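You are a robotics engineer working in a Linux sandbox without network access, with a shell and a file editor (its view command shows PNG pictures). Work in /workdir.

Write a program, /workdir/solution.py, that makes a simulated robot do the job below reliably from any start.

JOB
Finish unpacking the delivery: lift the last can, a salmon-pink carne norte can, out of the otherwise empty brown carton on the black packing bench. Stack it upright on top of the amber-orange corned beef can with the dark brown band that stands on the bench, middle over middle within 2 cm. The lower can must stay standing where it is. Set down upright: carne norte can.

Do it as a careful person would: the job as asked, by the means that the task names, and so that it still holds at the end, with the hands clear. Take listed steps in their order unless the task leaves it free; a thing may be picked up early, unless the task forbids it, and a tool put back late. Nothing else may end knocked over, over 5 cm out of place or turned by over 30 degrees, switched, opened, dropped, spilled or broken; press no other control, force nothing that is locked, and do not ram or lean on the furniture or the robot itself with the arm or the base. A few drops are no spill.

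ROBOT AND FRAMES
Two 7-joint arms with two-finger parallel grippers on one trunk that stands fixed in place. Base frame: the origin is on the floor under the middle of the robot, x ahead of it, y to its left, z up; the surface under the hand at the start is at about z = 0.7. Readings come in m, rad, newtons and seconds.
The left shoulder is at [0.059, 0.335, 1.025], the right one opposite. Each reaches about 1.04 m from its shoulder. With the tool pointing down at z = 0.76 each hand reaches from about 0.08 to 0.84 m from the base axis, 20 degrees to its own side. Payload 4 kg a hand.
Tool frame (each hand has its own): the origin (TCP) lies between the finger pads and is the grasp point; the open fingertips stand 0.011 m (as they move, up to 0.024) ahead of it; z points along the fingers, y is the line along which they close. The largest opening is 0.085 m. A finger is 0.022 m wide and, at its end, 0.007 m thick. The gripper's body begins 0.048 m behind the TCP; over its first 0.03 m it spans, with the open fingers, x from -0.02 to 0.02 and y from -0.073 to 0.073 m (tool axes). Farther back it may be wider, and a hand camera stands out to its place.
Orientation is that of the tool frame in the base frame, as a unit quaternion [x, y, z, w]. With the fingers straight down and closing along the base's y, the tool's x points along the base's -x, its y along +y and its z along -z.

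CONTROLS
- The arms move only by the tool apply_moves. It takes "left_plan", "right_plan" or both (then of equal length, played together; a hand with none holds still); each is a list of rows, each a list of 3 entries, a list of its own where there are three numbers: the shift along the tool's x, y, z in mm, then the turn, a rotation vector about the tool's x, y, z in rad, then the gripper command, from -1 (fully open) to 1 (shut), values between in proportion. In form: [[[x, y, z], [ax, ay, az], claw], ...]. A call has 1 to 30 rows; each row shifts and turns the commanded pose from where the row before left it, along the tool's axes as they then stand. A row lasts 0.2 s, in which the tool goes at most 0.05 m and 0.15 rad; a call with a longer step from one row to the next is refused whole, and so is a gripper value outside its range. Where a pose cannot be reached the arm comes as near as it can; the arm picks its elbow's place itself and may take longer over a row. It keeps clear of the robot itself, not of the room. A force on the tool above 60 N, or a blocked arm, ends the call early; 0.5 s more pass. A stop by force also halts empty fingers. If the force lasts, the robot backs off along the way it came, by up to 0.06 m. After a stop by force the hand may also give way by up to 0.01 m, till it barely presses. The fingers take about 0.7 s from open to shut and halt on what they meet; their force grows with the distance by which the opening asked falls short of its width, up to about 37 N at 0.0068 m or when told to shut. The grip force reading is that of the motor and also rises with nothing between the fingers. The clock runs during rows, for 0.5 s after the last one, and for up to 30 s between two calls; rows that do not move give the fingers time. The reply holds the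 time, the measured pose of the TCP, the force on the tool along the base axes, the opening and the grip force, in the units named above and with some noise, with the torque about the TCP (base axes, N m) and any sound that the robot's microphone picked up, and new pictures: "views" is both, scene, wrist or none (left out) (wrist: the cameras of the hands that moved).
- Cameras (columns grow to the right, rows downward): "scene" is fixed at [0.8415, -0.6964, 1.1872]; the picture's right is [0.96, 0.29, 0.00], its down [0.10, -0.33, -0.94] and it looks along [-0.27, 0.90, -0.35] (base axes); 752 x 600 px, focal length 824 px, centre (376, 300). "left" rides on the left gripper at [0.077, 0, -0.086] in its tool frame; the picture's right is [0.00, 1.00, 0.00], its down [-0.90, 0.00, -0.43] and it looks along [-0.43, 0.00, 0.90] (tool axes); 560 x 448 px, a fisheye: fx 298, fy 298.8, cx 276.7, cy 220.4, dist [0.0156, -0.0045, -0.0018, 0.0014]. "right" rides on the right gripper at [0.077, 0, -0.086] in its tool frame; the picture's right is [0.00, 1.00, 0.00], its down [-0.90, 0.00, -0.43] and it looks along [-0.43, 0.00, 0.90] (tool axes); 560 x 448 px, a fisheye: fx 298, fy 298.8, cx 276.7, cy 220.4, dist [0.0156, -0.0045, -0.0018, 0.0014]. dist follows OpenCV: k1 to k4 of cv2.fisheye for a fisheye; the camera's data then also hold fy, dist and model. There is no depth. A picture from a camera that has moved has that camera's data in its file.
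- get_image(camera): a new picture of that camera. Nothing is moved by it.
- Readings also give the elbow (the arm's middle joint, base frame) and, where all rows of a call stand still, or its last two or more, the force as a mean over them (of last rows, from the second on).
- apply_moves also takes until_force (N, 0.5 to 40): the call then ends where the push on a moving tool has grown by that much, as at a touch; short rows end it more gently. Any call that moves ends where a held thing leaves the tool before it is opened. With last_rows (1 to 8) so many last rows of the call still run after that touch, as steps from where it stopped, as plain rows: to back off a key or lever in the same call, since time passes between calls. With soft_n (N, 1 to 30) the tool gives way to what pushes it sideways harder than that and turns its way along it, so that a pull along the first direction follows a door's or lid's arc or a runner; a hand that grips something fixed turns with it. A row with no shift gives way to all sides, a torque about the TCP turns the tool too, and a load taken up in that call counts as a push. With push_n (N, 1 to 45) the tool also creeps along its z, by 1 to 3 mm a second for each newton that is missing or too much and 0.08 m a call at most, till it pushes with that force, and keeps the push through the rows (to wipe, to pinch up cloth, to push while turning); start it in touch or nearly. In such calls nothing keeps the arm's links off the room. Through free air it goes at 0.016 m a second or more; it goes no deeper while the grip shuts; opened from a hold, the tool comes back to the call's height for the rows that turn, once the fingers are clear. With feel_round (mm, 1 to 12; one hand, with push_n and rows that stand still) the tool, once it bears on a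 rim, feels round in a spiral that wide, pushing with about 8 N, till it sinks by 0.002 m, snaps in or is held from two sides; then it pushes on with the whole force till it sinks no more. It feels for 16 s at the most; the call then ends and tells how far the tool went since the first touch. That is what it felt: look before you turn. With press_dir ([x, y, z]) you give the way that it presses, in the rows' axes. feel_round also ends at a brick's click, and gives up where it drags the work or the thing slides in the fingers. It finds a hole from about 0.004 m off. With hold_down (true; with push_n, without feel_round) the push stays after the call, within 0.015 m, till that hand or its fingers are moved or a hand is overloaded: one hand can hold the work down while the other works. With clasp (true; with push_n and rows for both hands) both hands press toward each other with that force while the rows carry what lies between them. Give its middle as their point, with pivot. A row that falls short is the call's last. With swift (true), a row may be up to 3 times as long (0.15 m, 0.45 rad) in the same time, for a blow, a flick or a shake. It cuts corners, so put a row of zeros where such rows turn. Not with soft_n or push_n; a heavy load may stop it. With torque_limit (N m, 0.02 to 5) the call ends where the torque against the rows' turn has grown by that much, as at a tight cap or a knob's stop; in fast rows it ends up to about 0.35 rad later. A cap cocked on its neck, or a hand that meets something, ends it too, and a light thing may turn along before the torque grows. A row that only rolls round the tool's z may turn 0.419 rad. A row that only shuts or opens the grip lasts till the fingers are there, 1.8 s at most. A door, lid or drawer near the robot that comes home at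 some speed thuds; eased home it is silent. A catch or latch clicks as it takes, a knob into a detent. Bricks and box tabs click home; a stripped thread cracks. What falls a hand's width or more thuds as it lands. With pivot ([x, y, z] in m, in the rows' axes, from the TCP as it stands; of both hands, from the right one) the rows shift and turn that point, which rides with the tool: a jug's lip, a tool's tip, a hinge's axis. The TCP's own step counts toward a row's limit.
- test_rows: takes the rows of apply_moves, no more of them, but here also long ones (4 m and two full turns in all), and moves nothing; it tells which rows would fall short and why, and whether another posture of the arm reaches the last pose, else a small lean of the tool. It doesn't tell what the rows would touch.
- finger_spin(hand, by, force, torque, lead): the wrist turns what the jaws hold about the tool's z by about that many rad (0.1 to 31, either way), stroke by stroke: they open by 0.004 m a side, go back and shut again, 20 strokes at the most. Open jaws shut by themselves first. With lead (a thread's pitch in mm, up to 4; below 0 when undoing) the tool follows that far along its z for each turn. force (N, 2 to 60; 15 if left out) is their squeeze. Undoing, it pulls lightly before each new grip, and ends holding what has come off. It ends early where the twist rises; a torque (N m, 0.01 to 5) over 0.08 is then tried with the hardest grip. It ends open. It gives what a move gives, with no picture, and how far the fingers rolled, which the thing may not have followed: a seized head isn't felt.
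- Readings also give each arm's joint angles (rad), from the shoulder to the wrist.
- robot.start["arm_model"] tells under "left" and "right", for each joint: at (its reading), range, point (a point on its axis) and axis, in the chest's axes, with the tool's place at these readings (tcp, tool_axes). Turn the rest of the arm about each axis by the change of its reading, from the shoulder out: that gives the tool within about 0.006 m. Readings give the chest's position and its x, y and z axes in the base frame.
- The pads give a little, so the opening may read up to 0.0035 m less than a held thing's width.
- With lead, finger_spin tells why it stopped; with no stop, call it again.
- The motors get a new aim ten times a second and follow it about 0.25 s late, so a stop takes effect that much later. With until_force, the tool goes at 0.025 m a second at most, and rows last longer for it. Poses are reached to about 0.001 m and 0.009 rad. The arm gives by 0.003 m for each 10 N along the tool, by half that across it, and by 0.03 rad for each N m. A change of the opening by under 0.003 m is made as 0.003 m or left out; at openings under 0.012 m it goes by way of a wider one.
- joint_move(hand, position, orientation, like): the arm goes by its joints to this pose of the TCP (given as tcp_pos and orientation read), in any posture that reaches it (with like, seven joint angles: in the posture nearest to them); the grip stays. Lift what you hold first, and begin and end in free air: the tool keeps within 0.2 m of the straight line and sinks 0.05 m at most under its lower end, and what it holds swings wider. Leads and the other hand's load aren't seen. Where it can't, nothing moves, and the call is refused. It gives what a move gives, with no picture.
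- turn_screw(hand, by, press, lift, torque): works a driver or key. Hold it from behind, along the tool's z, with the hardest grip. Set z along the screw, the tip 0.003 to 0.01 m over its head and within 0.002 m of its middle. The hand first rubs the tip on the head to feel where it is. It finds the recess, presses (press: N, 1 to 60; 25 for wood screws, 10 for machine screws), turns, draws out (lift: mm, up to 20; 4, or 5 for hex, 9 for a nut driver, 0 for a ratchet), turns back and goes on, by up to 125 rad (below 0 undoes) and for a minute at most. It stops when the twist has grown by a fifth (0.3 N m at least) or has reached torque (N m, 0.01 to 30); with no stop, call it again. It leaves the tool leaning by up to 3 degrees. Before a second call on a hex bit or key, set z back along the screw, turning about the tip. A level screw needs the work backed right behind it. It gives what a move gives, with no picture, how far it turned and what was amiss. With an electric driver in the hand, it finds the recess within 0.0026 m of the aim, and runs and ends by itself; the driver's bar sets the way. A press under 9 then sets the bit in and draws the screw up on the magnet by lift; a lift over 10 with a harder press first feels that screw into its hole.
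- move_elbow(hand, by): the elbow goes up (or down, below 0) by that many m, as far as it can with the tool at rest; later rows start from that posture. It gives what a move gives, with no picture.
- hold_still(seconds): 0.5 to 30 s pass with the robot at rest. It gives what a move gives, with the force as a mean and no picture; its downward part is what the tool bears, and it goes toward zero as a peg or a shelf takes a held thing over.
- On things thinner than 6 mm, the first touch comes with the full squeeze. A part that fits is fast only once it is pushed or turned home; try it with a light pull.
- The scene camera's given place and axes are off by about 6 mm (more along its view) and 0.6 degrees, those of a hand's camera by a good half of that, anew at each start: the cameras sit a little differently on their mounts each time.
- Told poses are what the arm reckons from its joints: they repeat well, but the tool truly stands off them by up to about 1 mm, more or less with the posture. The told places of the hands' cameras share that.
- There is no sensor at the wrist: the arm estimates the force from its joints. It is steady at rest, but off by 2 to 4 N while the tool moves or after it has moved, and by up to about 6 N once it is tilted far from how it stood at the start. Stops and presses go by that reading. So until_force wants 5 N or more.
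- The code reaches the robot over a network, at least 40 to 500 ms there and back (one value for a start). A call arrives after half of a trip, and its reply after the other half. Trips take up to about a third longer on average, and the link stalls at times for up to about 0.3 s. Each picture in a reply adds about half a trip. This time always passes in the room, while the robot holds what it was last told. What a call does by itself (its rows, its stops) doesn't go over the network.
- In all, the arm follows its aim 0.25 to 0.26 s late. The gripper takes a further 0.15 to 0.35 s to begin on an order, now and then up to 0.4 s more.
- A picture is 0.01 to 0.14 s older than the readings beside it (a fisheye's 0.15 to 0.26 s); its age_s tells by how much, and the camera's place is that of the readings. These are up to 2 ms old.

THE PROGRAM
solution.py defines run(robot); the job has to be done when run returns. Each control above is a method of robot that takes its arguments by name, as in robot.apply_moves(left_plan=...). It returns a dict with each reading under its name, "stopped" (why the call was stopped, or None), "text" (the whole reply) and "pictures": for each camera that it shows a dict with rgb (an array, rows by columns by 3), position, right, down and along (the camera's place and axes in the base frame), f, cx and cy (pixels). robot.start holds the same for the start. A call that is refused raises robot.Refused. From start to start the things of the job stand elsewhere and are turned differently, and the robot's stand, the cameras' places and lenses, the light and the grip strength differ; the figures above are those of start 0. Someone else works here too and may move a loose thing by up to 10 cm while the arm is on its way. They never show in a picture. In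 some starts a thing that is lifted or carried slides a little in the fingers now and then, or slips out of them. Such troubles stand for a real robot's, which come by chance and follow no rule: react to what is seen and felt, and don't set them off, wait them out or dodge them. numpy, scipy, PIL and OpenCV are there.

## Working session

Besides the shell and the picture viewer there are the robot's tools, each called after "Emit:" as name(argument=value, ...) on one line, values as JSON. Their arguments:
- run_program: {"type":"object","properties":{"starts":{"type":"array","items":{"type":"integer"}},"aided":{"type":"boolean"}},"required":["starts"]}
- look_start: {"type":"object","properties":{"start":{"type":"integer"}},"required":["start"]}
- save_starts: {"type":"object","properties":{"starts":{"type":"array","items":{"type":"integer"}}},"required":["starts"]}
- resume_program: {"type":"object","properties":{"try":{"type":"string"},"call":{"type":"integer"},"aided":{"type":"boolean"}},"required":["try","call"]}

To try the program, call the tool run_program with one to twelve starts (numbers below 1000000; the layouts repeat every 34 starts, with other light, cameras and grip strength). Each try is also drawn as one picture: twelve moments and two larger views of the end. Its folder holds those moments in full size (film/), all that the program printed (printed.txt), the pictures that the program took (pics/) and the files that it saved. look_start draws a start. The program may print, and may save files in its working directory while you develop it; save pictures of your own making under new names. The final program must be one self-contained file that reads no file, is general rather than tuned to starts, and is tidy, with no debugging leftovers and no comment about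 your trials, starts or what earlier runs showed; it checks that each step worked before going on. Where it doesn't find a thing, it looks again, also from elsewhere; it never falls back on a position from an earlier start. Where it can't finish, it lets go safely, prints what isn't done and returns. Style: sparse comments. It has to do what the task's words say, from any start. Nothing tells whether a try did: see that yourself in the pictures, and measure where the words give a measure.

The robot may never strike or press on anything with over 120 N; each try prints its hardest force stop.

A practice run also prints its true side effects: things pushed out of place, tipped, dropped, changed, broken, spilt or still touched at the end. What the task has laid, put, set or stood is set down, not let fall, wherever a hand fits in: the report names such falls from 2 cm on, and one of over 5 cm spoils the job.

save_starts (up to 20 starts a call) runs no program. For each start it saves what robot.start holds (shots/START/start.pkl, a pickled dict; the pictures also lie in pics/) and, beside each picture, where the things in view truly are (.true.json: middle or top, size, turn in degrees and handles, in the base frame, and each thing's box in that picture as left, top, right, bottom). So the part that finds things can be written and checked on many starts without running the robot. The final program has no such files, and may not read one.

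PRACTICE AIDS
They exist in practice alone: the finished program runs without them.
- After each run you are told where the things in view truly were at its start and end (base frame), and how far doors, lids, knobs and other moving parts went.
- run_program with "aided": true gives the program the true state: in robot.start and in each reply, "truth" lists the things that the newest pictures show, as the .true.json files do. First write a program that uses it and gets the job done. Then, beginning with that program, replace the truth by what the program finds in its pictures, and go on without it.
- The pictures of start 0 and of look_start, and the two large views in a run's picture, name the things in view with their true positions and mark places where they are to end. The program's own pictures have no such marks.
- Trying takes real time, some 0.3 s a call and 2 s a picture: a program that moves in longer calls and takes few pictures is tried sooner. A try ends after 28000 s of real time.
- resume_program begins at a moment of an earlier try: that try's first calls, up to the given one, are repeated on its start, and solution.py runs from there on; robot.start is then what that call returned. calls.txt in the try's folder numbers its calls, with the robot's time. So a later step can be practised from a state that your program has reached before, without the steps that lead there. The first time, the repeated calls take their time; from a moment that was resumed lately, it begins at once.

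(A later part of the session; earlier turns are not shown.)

View /workdir/dev/m0.png

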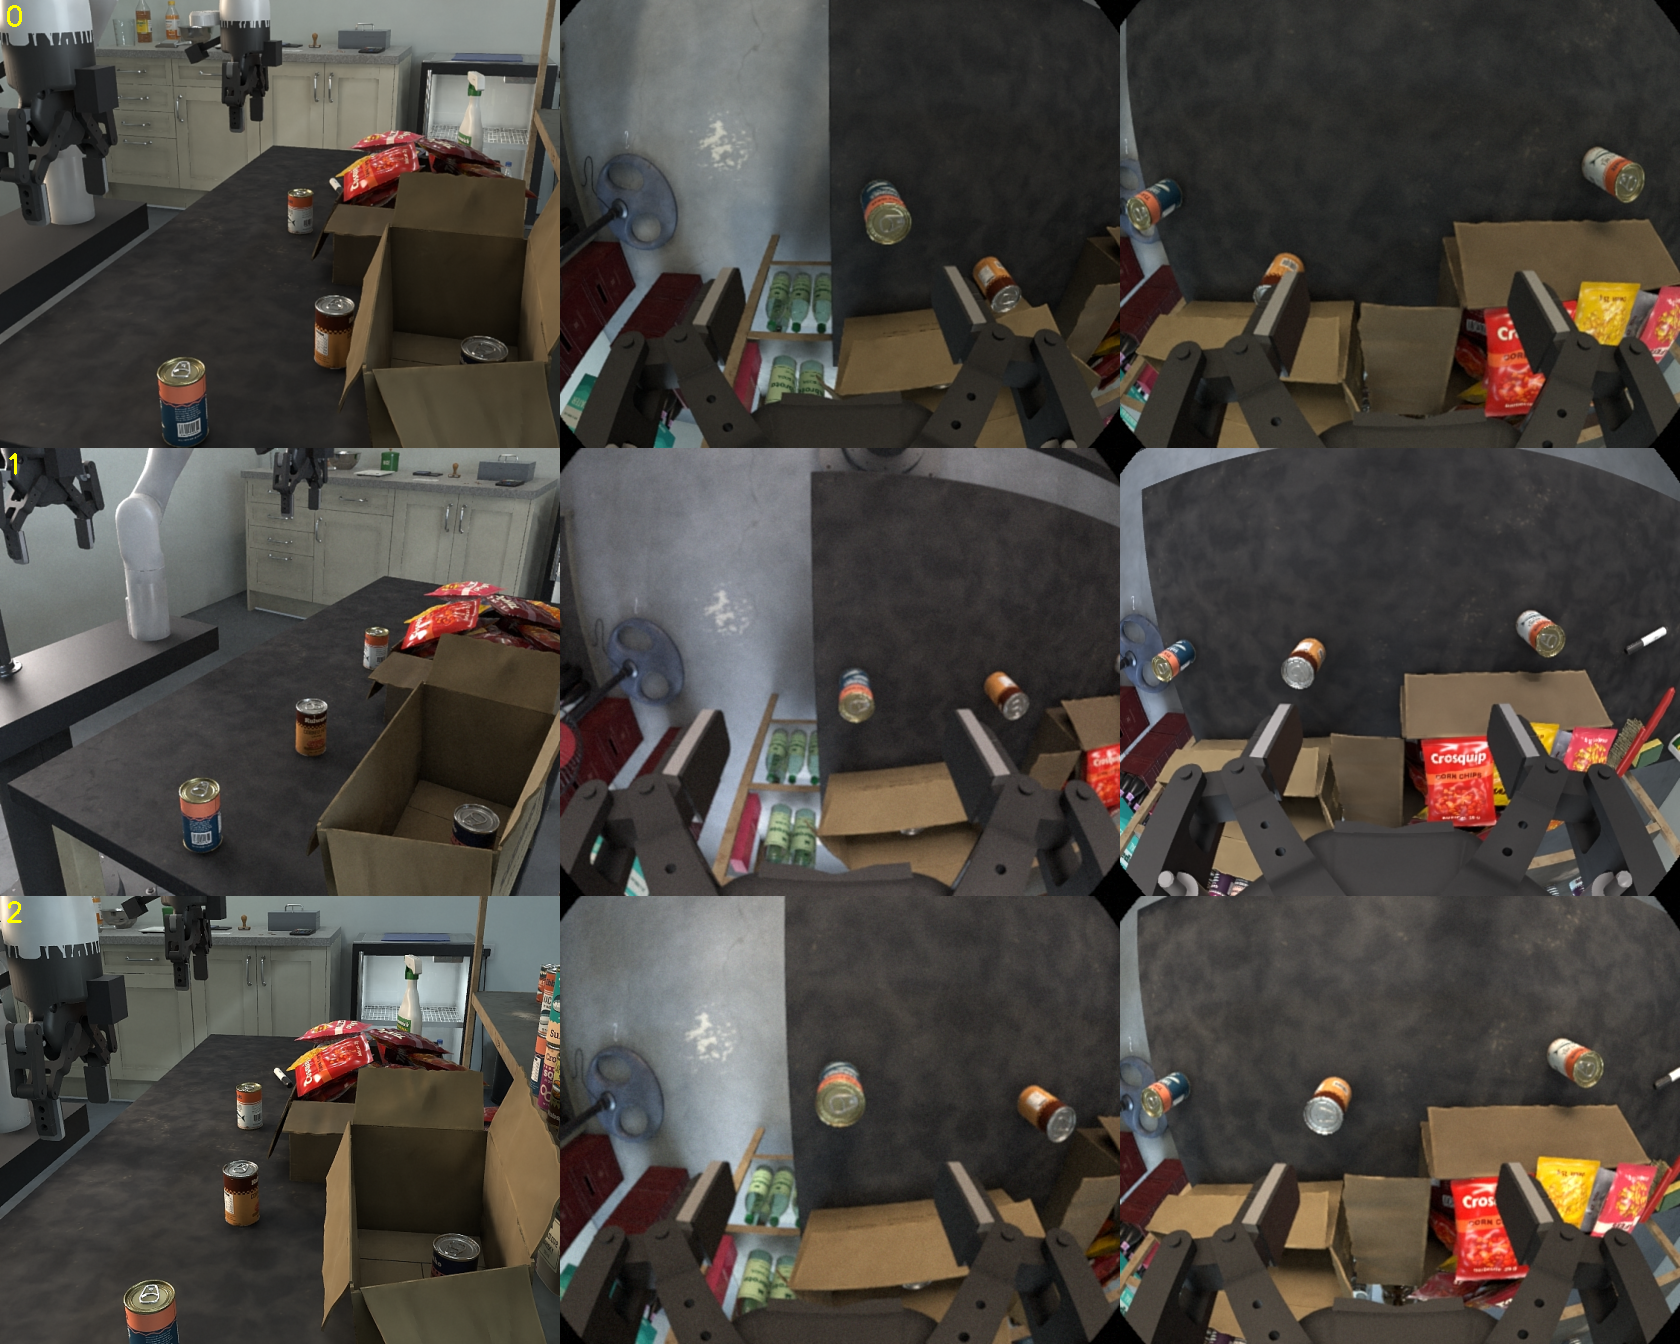

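View /workdir/dev/m1.png

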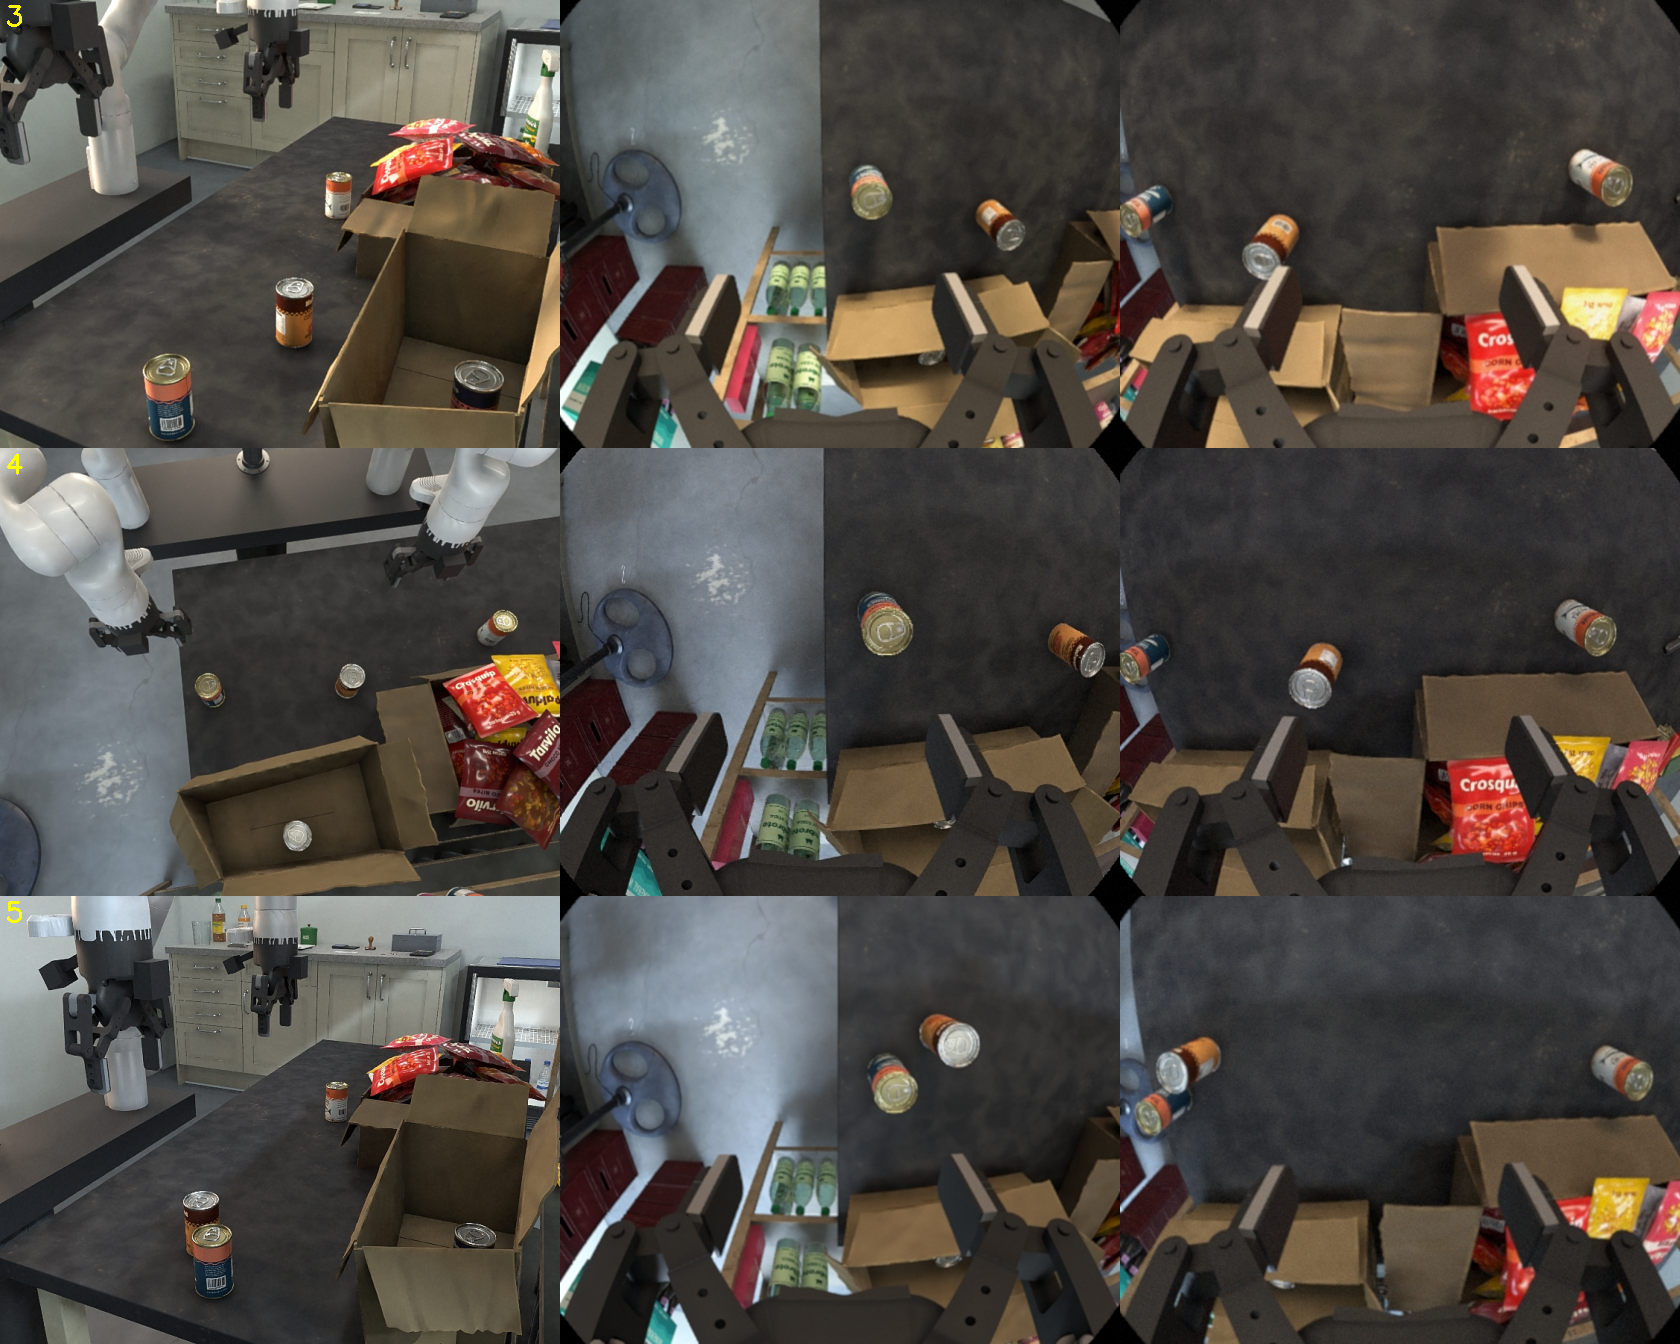

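```bash
cd /workdir; cat > dev/mont2.py <<'E'
import pickle,sys,numpy as np,cv2
ss=[int(a) for a in sys.argv[2:]]
ims=[]
for s in ss:
    d=pickle.load(open(f'shots/{s}/start.pkl','rb'))
    r=cv2.resize(d['pictures']['scene']['rgb'],(376,300),interpolation=cv2.INTER_AREA); cv2.putText(r,str(s),(5,25),0,0.9,(255,255,0),2); ims.append(r)
while len(ims)%5: ims.append(ims[0]*0)
cv2.imwrite(sys.argv[1],np.vstack([np.hstack(ims[i:i+5]) for i in range(0,len(ims),5)])[...,::-1])
E
python3 dev/mont2.py dev/m0.png $(seq 6 20); python3 dev/mont2.py dev/m1.png $(seq 21 33)
python3 -c "
import pickle,cv2
d=pickle.load(open('shots/8/start.pkl','rb'))
cv2.imwrite('dev/m2.png',cv2.resize(d['pictures']['scene']['rgb'],None,fx=1.6,fy=1.6,interpolation=cv2.INTER_CUBIC)[...,::-1])"; pip list 2>/dev/null; which gcc g++
```

```text
which: no gcc in (/usr/local/sbin:/usr/local/bin:/usr/sbin:/usr/bin:/sbin:/bin)
which: no g++ in (/usr/local/sbin:/usr/local/bin:/usr/sbin:/usr/bin:/sbin:/bin)
```

View /workdir/dev/m0.png

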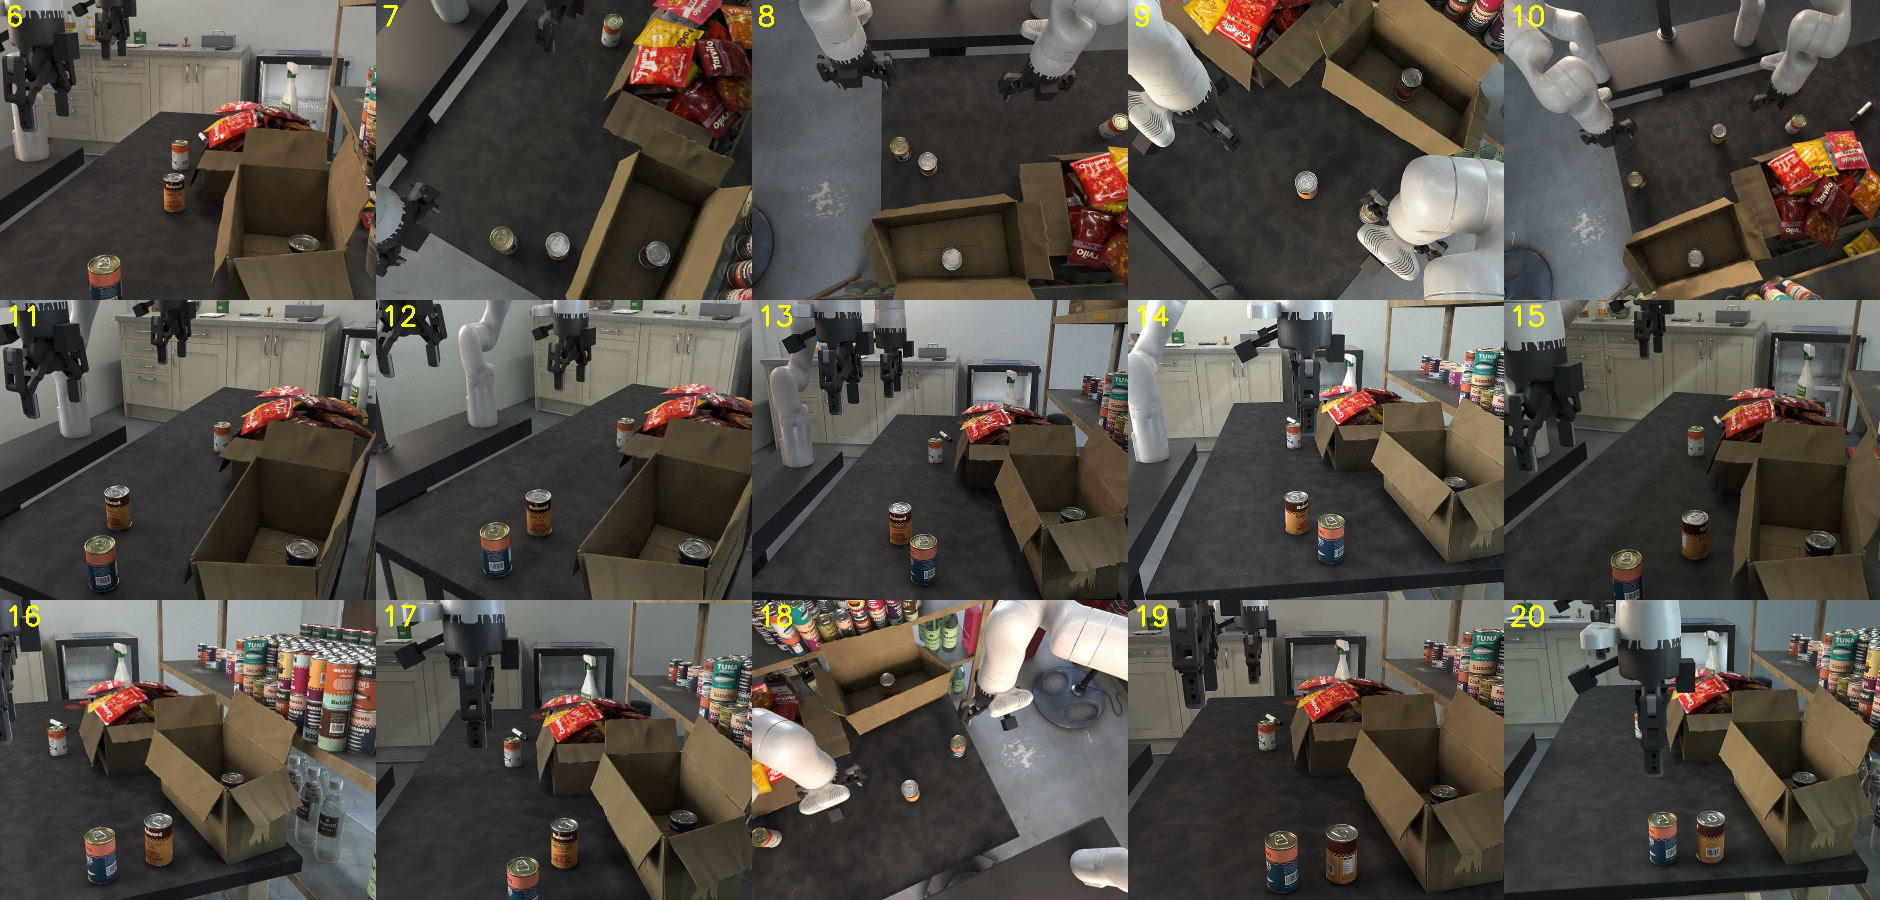

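View /workdir/dev/m1.png

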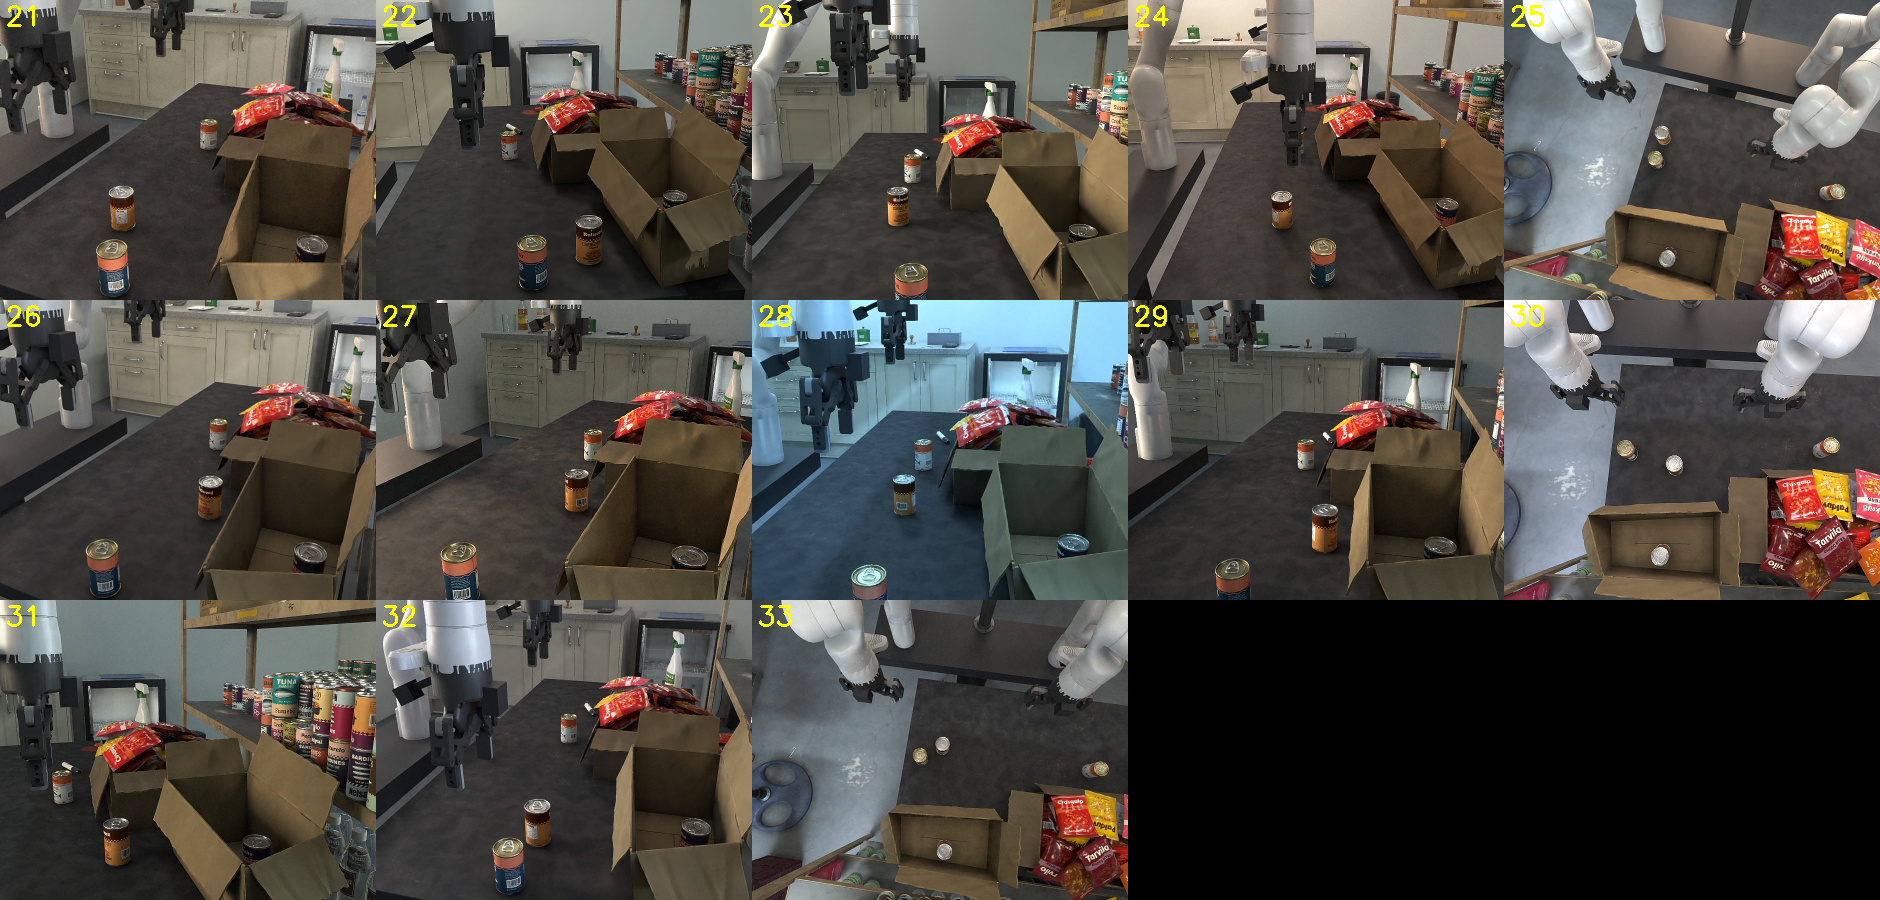

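View /workdir/dev/m2.png

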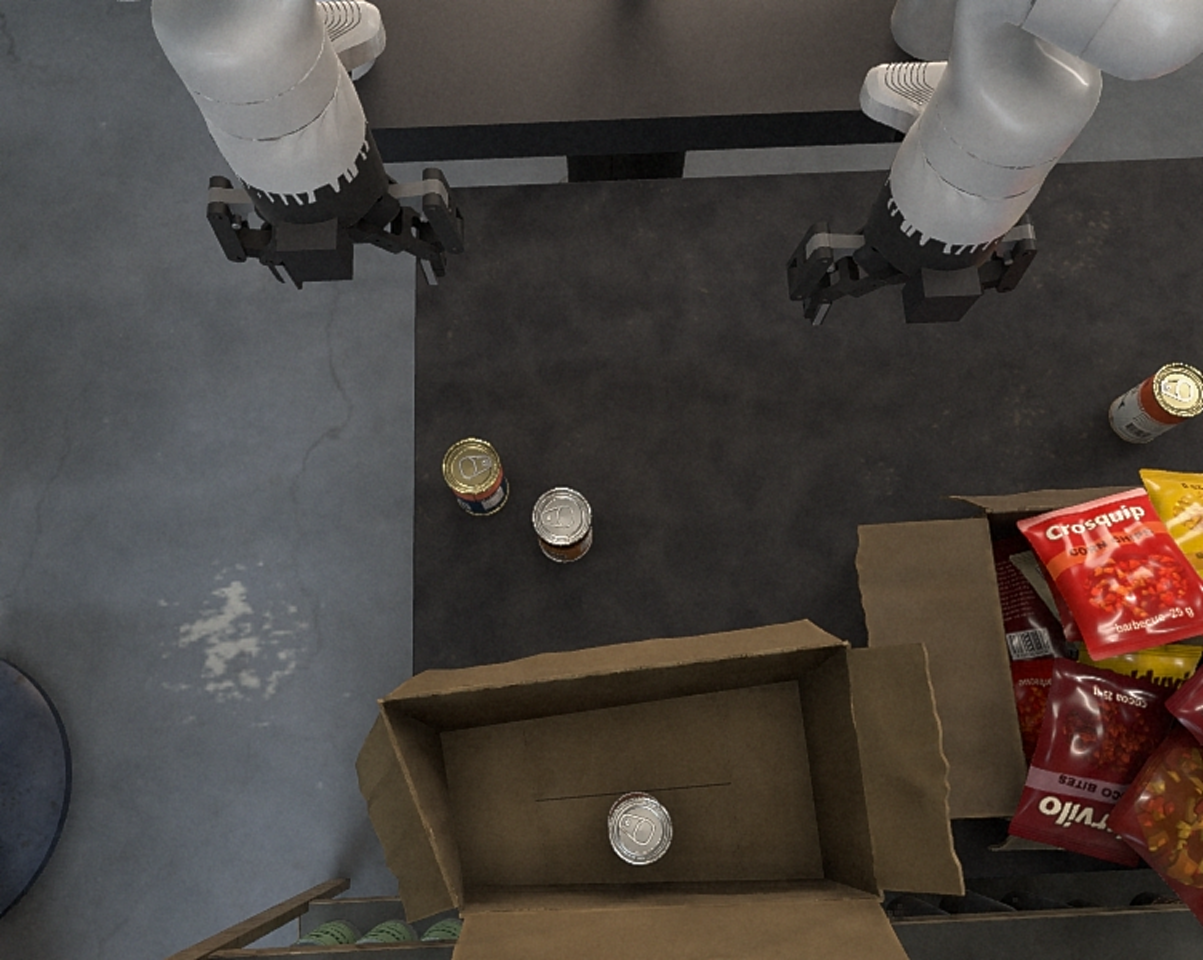

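```bash
cd /workdir; cat > dev/kin.py <<'E'
import numpy as np
from scipy.spatial.transform import Rotation as Rot
class Arm:
    def __init__(s,start,hand):
        m=start['arm_model'][hand]
        s.q0=np.array(m['at']); s.lim=np.array(m['range'])
        C=np.array(start['chest axes']).T; o=np.array(start['chest position'])
        s.pt=np.array(m['point'])@C.T+o; s.ax=np.array(m['axis'])@C.T
        s.ax/=np.linalg.norm(s.ax,axis=1)[:,None]
        s.tcp=C@np.array(m['tcp'])+o; s.R=C@np.array(m['tool_axes']).T
    def fk(s,q):
        R=np.eye(3); t=np.zeros(3); P=[];A=[]
        for p,a,d in zip(s.pt,s.ax,q-s.q0):
            P.append(R@p+t);A.append(R@a)
            K=np.array([[0,-a[2],a[1]],[a[2],0,-a[0]],[-a[1],a[0],0]])
            Q=np.eye(3)+np.sin(d)*K+(1-np.cos(d))*K@K
            t=t+R@(p-Q@p); R=R@Q
        return R@s.tcp+t,R@s.R,np.array(P),np.array(A)
    def ik(s,p,R,q,it=100):
        q=np.array(q,float)
        for i in range(it):
            pp,RR,P,A=s.fk(q)
            e=np.r_[p-pp,0.3*Rot.from_matrix(R@RR.T).as_rotvec()]
            if np.linalg.norm(e)<1e-4: break
            J=np.vstack([np.cross(A,pp-P).T,0.3*A.T])
            dq=J.T@np.linalg.solve(J@J.T+1e-4*np.eye(6),e)
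            q=np.clip(q+dq*min(1,0.3/np.abs(dq).max()),s.lim[:,0],s.lim[:,1])
        return q,np.linalg.norm(e)
def tool(yaw,tilt,flip=True):
    z=np.array([np.sin(tilt)*np.cos(yaw),np.sin(tilt)*np.sin(yaw),-np.cos(tilt)])
    y=np.array([-np.sin(yaw),np.cos(yaw),0])*(-1 if flip else 1)
    return np.c_[np.cross(y,z),y,z]
E
cat > dev/t1.py <<'E'
import pickle,sys; sys.path.insert(0,'dev')
from kin import *
d=pickle.load(open('shots/0/start.pkl','rb'))
for can in [(0.883,-0.042),(0.883,0.008),(0.933,0.008),(0.883,-0.142)]:
  for h,sg in [('right',1),('left',-1)]:
    a=Arm(d,h); out=[]
    for yaw in [0,10,20,30,40,50]:
        q=a.q0.copy(); q[6]-=np.pi
        for t in range(15,60):
            q,e=a.ik(np.array([*can,0.78]),tool(sg*np.radians(yaw),np.radians(t)),q)
            if e<5e-4: break
        out.append((yaw,t))
    print(can,h,out,q.round(2))
E
python3 dev/t1.py
cat > solution.py <<'E'
import numpy as np, pickle
from scipy.spatial.transform import Rotation as Rot

def tool(yaw,tilt,flip=True):
    yaw,tilt=np.radians(yaw),np.radians(tilt)
    z=np.array([np.sin(tilt)*np.cos(yaw),np.sin(tilt)*np.sin(yaw),-np.cos(tilt)])
    y=np.array([-np.sin(yaw),np.cos(yaw),0])*(-1 if flip else 1)
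    return np.c_[np.cross(y,z),y,z]

def run(robot):
    st={'r':robot.start}; log=[]
    def go(h,p,R,claw=-1,views='both'):
        r=st['r']; p0=np.array(r[h+'_tcp_pos']); R0=Rot.from_quat(r[h+'_orientation']).as_matrix()
        rv=Rot.from_matrix(R0.T@R).as_rotvec()
        n=int(max(np.linalg.norm(p-p0)/0.035,np.linalg.norm(rv)/0.13))+1
        rows=[];Rc=R0
        for i in range(n):
            rows.append([list(1000*Rc.T@(p-p0)/n),list(rv/n),claw]); Rc=Rc@Rot.from_rotvec(rv/n).as_matrix()
        rows+=[[[0,0,0],[0,0,0],claw]]*2
        r=robot.apply_moves(**{h+'_plan':rows},views=views); st['r']=r; log.append(r)
        print(h,p,r[h+'_tcp_pos'],r[h+'_joint angles'],r[h+'_elbow'],r['stopped'],r['clock'])
        return r
    t={x['name']:np.array(x['centre']) for x in robot.start['truth']}
    c=t['carne norte can']
    h='right'
    go('left',np.array([0.42,0.35,1.05]),tool(0,0,False),views='none')
    go(h,np.array([0.6,-0.15,1.05]),tool(-90,0,False))
    go(h,np.array([0.65,c[1],1.05]),tool(0,20))
    go(h,np.array([0.78,c[1],1.05]),tool(15,35))
    go(h,np.array([0.80,c[1]-0.12,1.02]),tool(15,35))
    go(h,np.array([0.80,c[1]+0.08,1.02]),tool(25,40))
    r=go(h,np.array([0.83,c[1]-0.02,0.95]),tool(20,40))
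    print(r['text'])
    go(h,np.array([0.7,c[1],1.0]),tool(0,30))
    go(h,np.array([0.62,c[1],0.9]),tool(0,30),claw=-0.5)
    go(h,np.array([0.62,c[1],0.9]),tool(0,0),claw=-0.25)
    go(h,np.array([0.62,c[1],0.9]),tool(-90,0),claw=-0.25)
    go(h,np.array([0.62,c[1],0.9]),tool(-90,0),claw=-1)
    pickle.dump(log,open('log.pkl','wb'))
E
```

```text
(0.883, -0.042) right [(0, 29), (10, 27), (20, 27), (30, 27), (40, 29), (50, 33)] [ 0.24  1.63 -3.05  0.18  2.71  1.22  0.65]
(0.883, -0.042) left [(0, 38), (10, 35), (20, 33), (30, 34), (40, 35), (50, 39)] [ 0.33  1.65 -3.05  0.18  2.68  1.08  0.6 ]
(0.883, 0.008) right [(0, 34), (10, 38), (20, 31), (30, 31), (40, 33), (50, 59)] [ 0.17  2.03  3.05  0.78 -0.77 -1.07  3.05]
(0.883, 0.008) left [(0, 32), (10, 30), (20, 29), (30, 30), (40, 31), (50, 59)] [ 0.14  2.04  3.05  0.8  -0.79 -1.09  3.05]
(0.933, 0.008) right [(0, 51), (10, 42), (20, 41), (30, 42), (40, 45), (50, 59)] [ 0.21  1.81  3.05  0.3  -0.79 -0.9   3.05]
(0.933, 0.008) left [(0, 44), (10, 41), (20, 40), (30, 40), (40, 44), (50, 59)] [ 0.19  1.82  3.05  0.33 -0.8  -0.93  3.05]
(0.883, -0.142) right [(0, 22), (10, 21), (20, 22), (30, 23), (40, 25), (50, 28)] [ 0.13  1.58 -3.05  0.11  2.72  1.31  0.76]
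(0.883, -0.142) left [(0, 59), (10, 49), (20, 45), (30, 44), (40, 45), (50, 49)] [ 0.44  1.65 -3.05  0.05  2.6   0.79  0.62]
```

Emit:
run_program(starts=[14], aided=true)

```text
start 14: the program ran to its end; ended at 30 s after 12 calls; force stops 0; side effects: none; picture: runs/003_start14/film.png
truly, at the start (base frame, m): carne norte can middle [0.883, -0.042, 0.748], turned -90.0 degrees; corned beef can middle [0.496, -0.07, 0.744], turned 47.0 degrees; corn chip bag middle [0.698, 0.345, 0.887], turned 101.0 degrees; tomato sardine can middle [0.56, -0.18, 0.744], turned -90.0 degrees; corn chip bag middle [0.696, 0.355, 0.846], turned 90.0 degrees; snack carton right flap middle [0.762, 0.206, 0.843], turned to 184.0 degrees (shut 0.0, open 130.0); cheese puff bag middle [0.681, 0.438, 0.877], turned -97.0 degrees; can carton left flap middle [0.838, 0.148, 0.904], turned to 118.0 degrees (shut 0.0, open 130.0); cracker bag middle [0.713, 0.37, 0.813], turned -76.0 degrees; choco bite bag middle [0.714, 0.303, 0.751], turned -82.0 degrees; snack carton front flap middle [0.616, 0.443, 0.792], turned to 250.0 degrees (shut 0.0, open 130.0); can carton front flap middle [0.744, -0.05, 0.833], turned to 252.0 degrees (shut 0.0, open 130.0); choco bite bag middle [0.843, 0.305, 0.876], turned -107.0 degrees; cheese puff bag middle [0.815, 0.346, 0.846], turned 85.0 degrees; choco bite bag middle [0.824, 0.417, 0.912], turned 128.0 degrees; can carton right flap middle [0.867, -0.233, 0.838], turned to 232.0 degrees (shut 0.0, open 130.0)
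truly, at the end (base frame, m): carne norte can middle [0.883, -0.042, 0.748], turned -90.0 degrees; corned beef can middle [0.496, -0.07, 0.744], turned 47.0 degrees; can carton front flap middle [0.744, -0.05, 0.833], turned to 252.0 degrees (shut 0.0, open 130.0); tomato sardine can middle [0.56, -0.18, 0.744], turned -90.0 degrees; can carton middle [0.84, -0.055, 0.786], turned -90.0 degrees; can carton left flap middle [0.838, 0.148, 0.904], turned to 118.0 degrees (shut 0.0, open 130.0); snack carton right flap middle [0.762, 0.206, 0.843], turned to 184.0 degrees (shut 0.0, open 130.0); can carton right flap middle [0.867, -0.233, 0.838], turned to 232.0 degrees (shut 0.0, open 130.0); corn chip bag middle [0.698, 0.345, 0.887], turned 101.0 degrees; can carton back flap middle [0.944, -0.021, 0.916], turned to 106.0 degrees (shut 0.0, open 130.0); cheese puff bag middle [0.681, 0.438, 0.877], turned -97.0 degrees; snack carton front flap middle [0.616, 0.443, 0.792], turned to 250.0 degrees (shut 0.0, open 130.0); corn chip bag middle [0.696, 0.355, 0.846], turned 90.0 degrees; mackerel can middle [0.515, 0.49, 0.744], turned -71.0 degrees; wafer bag middle [0.684, 0.544, 0.896], turned -101.0 degrees; cracker bag middle [0.713, 0.37, 0.813], turned -76.0 degrees
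truly, parts that move: snack carton right flap turns from 0 (shut) to 130 (open) degrees: 184 at the start, 184 to 184 on the way, 184 at the end; can carton left flap turns from 0 (shut) to 130 (open) degrees: 118 at the start, 118 to 118 on the way, 118 at the end; snack carton front flap turns from 0 (shut) to 130 (open) degrees: 250 at the start, 250 to 250 on the way, 250 at the end; can carton front flap turns from 0 (shut) to 130 (open) degrees: 252 at the start, 252 to 252 on the way, 252 at the end; can carton right flap turns from 0 (shut) to 130 (open) degrees: 232 at the start, 232 to 232 on the way, 232 at the end; can carton back flap turns from 0 (shut) to 130 (open) degrees: 106 at the start, 106 to 106 on the way, 106 at the end
.3503, 1.0502] [-0.696, 0.202, -0.768, 1.681, 0.143, 1.316, 3.042] [0.117, 0.3871, 1.4381] None 2.2
right [ 0.6  -0.15  1.05] [0.5996, -0.1499, 1.0499] [0.002, 0.768, -0.831, 0.901, 0.538, 1.651, 0.949] [0.349, -0.3369, 1.3309] None 5.9
right [ 0.65  -0.042  1.05 ] [0.6501, -0.0423, 1.0503] [0.339, 0.675, -0.433, 0.991, 0.499, 1.26, -0.737] [0.308, -0.249, 1.3549] None 9.7
right [ 0.78  -0.042  1.05 ] [0.7808, -0.042, 1.0502] [0.23, 0.796, -0.466, 0.899, 0.564, 0.935, -0.417] [0.3519, -0.268, 1.321] None 11.7
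right [ 0.8   -0.162  1.02 ] [0.7998, -0.1615, 1.0198] [-0.035, 0.775, -0.548, 1.068, 0.531, 0.792, -0.26] [0.352, -0.3471, 1.3279] None 13.8
right [0.8   0.038 1.02 ] [0.799, 0.0381, 1.0205] [0.279, 0.901, -0.522, 0.86, 0.613, 0.784, -0.33] [0.377, -0.2458, 1.2891] None 16.2
right [ 0.83  -0.062  0.95 ] [0.8303, -0.0623, 0.9505] [0.129, 0.92, -0.466, 1.044, 0.616, 0.579, -0.346] [0.391, -0.2931, 1.282] None 18.2
clock: 18.2
left_tcp_pos: [0.4197, 0.35, 1.0502]
left_orientation: [-0.001, 1.0, -0.001, 0.0]
left_force: [1.5, 0.8, -0.4]
left_mean force: [1.48, 0.85, -0.46]
left_ft_torque: [-0.01, 0.12, -0.17]
left_grip_width: 0.0851
left_grasp_force: 0.1
left_joint angles: [-0.696, 0.204, -0.768, 1.679, 0.145, 1.316, 3.04]
left_elbow: [0.117, 0.3871, 1.4381]
right_tcp_pos: [0.8303, -0.0623, 0.9505]
right_orientation: [0.925, 0.166, 0.337, -0.06]
right_force: [-1.2, 0.2, -2.8]
right_mean force: [-1.11, -0.89, -2.76]
right_ft_torque: [-0.02, -0.28, 0.16]
right_grip_width: 0.0851
right_grasp_force: 0.0
right_joint angles: [0.129, 0.92, -0.466, 1.044, 0.616, 0.579, -0.346]
right_elbow: [0.391, -0.2931, 1.282]
right joints allow a turn about the tool's z of: [3.665, -3.665]
chest position: [0.0, -0.0, 1.0247]
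chest axes: [[1.0, 0.0, 0.0], [0.0, 1.0, 0.0], [0.0, 0.0, 1.0]]
right [ 0.7   -0.042  1.   ] [0.7001, -0.0422, 0.9993] [0.394, 0.695, -0.284, 1.168, 0.597, 0.922, -0.857] [0.3099, -0.232, 1.3491] None 20.4
right [ 0.62  -0.042  0.9  ] [0.6197, -0.0422, 0.9009] [0.524, 0.642, -0.143, 1.6, 0.733, 0.581, -1.178] [0.28, -0.2088, 1.3619] None 22.5
right [ 0.62  -0.042  0.9  ] [0.6202, -0.0421, 0.8997] [0.314, 0.932, -0.417, 0.923, 0.34, 1.349, -0.648] [0.382, -0.232, 1.278] None 24.7
right [ 0.62  -0.042  0.9  ] [0.6197, -0.042, 0.8998] [0.44, 0.887, -0.084, 0.953, 0.068, 1.3, -2.079] [0.3571, -0.1958, 1.2911] None 28.5
right [ 0.62  -0.042  0.9  ] [0.6203, -0.042, 0.8999] [0.438, 0.894, -0.084, 0.937, 0.063, 1.316, -2.082] [0.3591, -0.1962, 1.289] None 29.9
```

```bash
cd /workdir; ls runs/003_start14 runs/003_start14/pics | head -40; python3 -c "
import pickle,cv2,numpy as np
L=pickle.load(open('runs/003_start14/log.pkl','rb'))
for t in L[5]['truth']:
    if 'can carton' in t['name']: print(t)
ims=[L[i]['pictures']['right']['rgb'] for i in range(2,8)]
cv2.imwrite('dev/m0.png',np.vstack([np.hstack(ims[:3]),np.hstack(ims[3:])])[...,::-1])
ims=[L[i]['pictures']['scene']['rgb'] for i in [6,9,10,11]]
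cv2.imwrite('dev/m1.png',np.vstack([np.hstack(ims[:2]),np.hstack(ims[2:])])[...,::-1])
"
```

```text
runs/003_start14:
calls.txt
film
film.png
log.pkl
pics
printed.txt
solution.py

runs/003_start14/pics:
000_left.json
000_left.png
000_right.json
000_right.png
000_scene.json
000_scene.png
002_right.json
002_right.png
002_scene.json
002_scene.png
003_right.json
003_right.png
003_scene.json
003_scene.png
004_right.json
004_right.png
004_scene.json
004_scene.png
005_right.json
005_right.png
005_scene.json
005_scene.png
006_right.json
006_right.png
006_scene.json
006_scene.png
007_right.json
007_right.png
007_scene.json
007_scene.png
{'name': 'can carton left flap', 'centre': [0.838, 0.148, 0.904], 'handles': [[0.837, 0.16, 0.926]], 'moves': 'turns', 'axis': [-1.0, -0.02, 0.0], 'pivot': [0.926, 0.132, 0.869], 'now': 118.0, 'shut_open': [0.0, 130.0]}
{'name': 'can carton back flap', 'centre': [0.944, -0.021, 0.916], 'handles': [[0.95, -0.025, 0.936]], 'moves': 'turns', 'axis': [0.01, 1.0, 0.0], 'pivot': [0.93, -0.176, 0.874], 'now': 106.0, 'shut_open': [0.0, 130.0]}
{'name': 'can carton front flap', 'centre': [0.744, -0.05, 0.833], 'handles': [[0.738, -0.06, 0.813]], 'moves': 'turns', 'axis': [0.07, -1.0, 0.0], 'pivot': [0.744, 0.123, 0.874], 'now': 252.0, 'shut_open': [0.0, 130.0]}
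```

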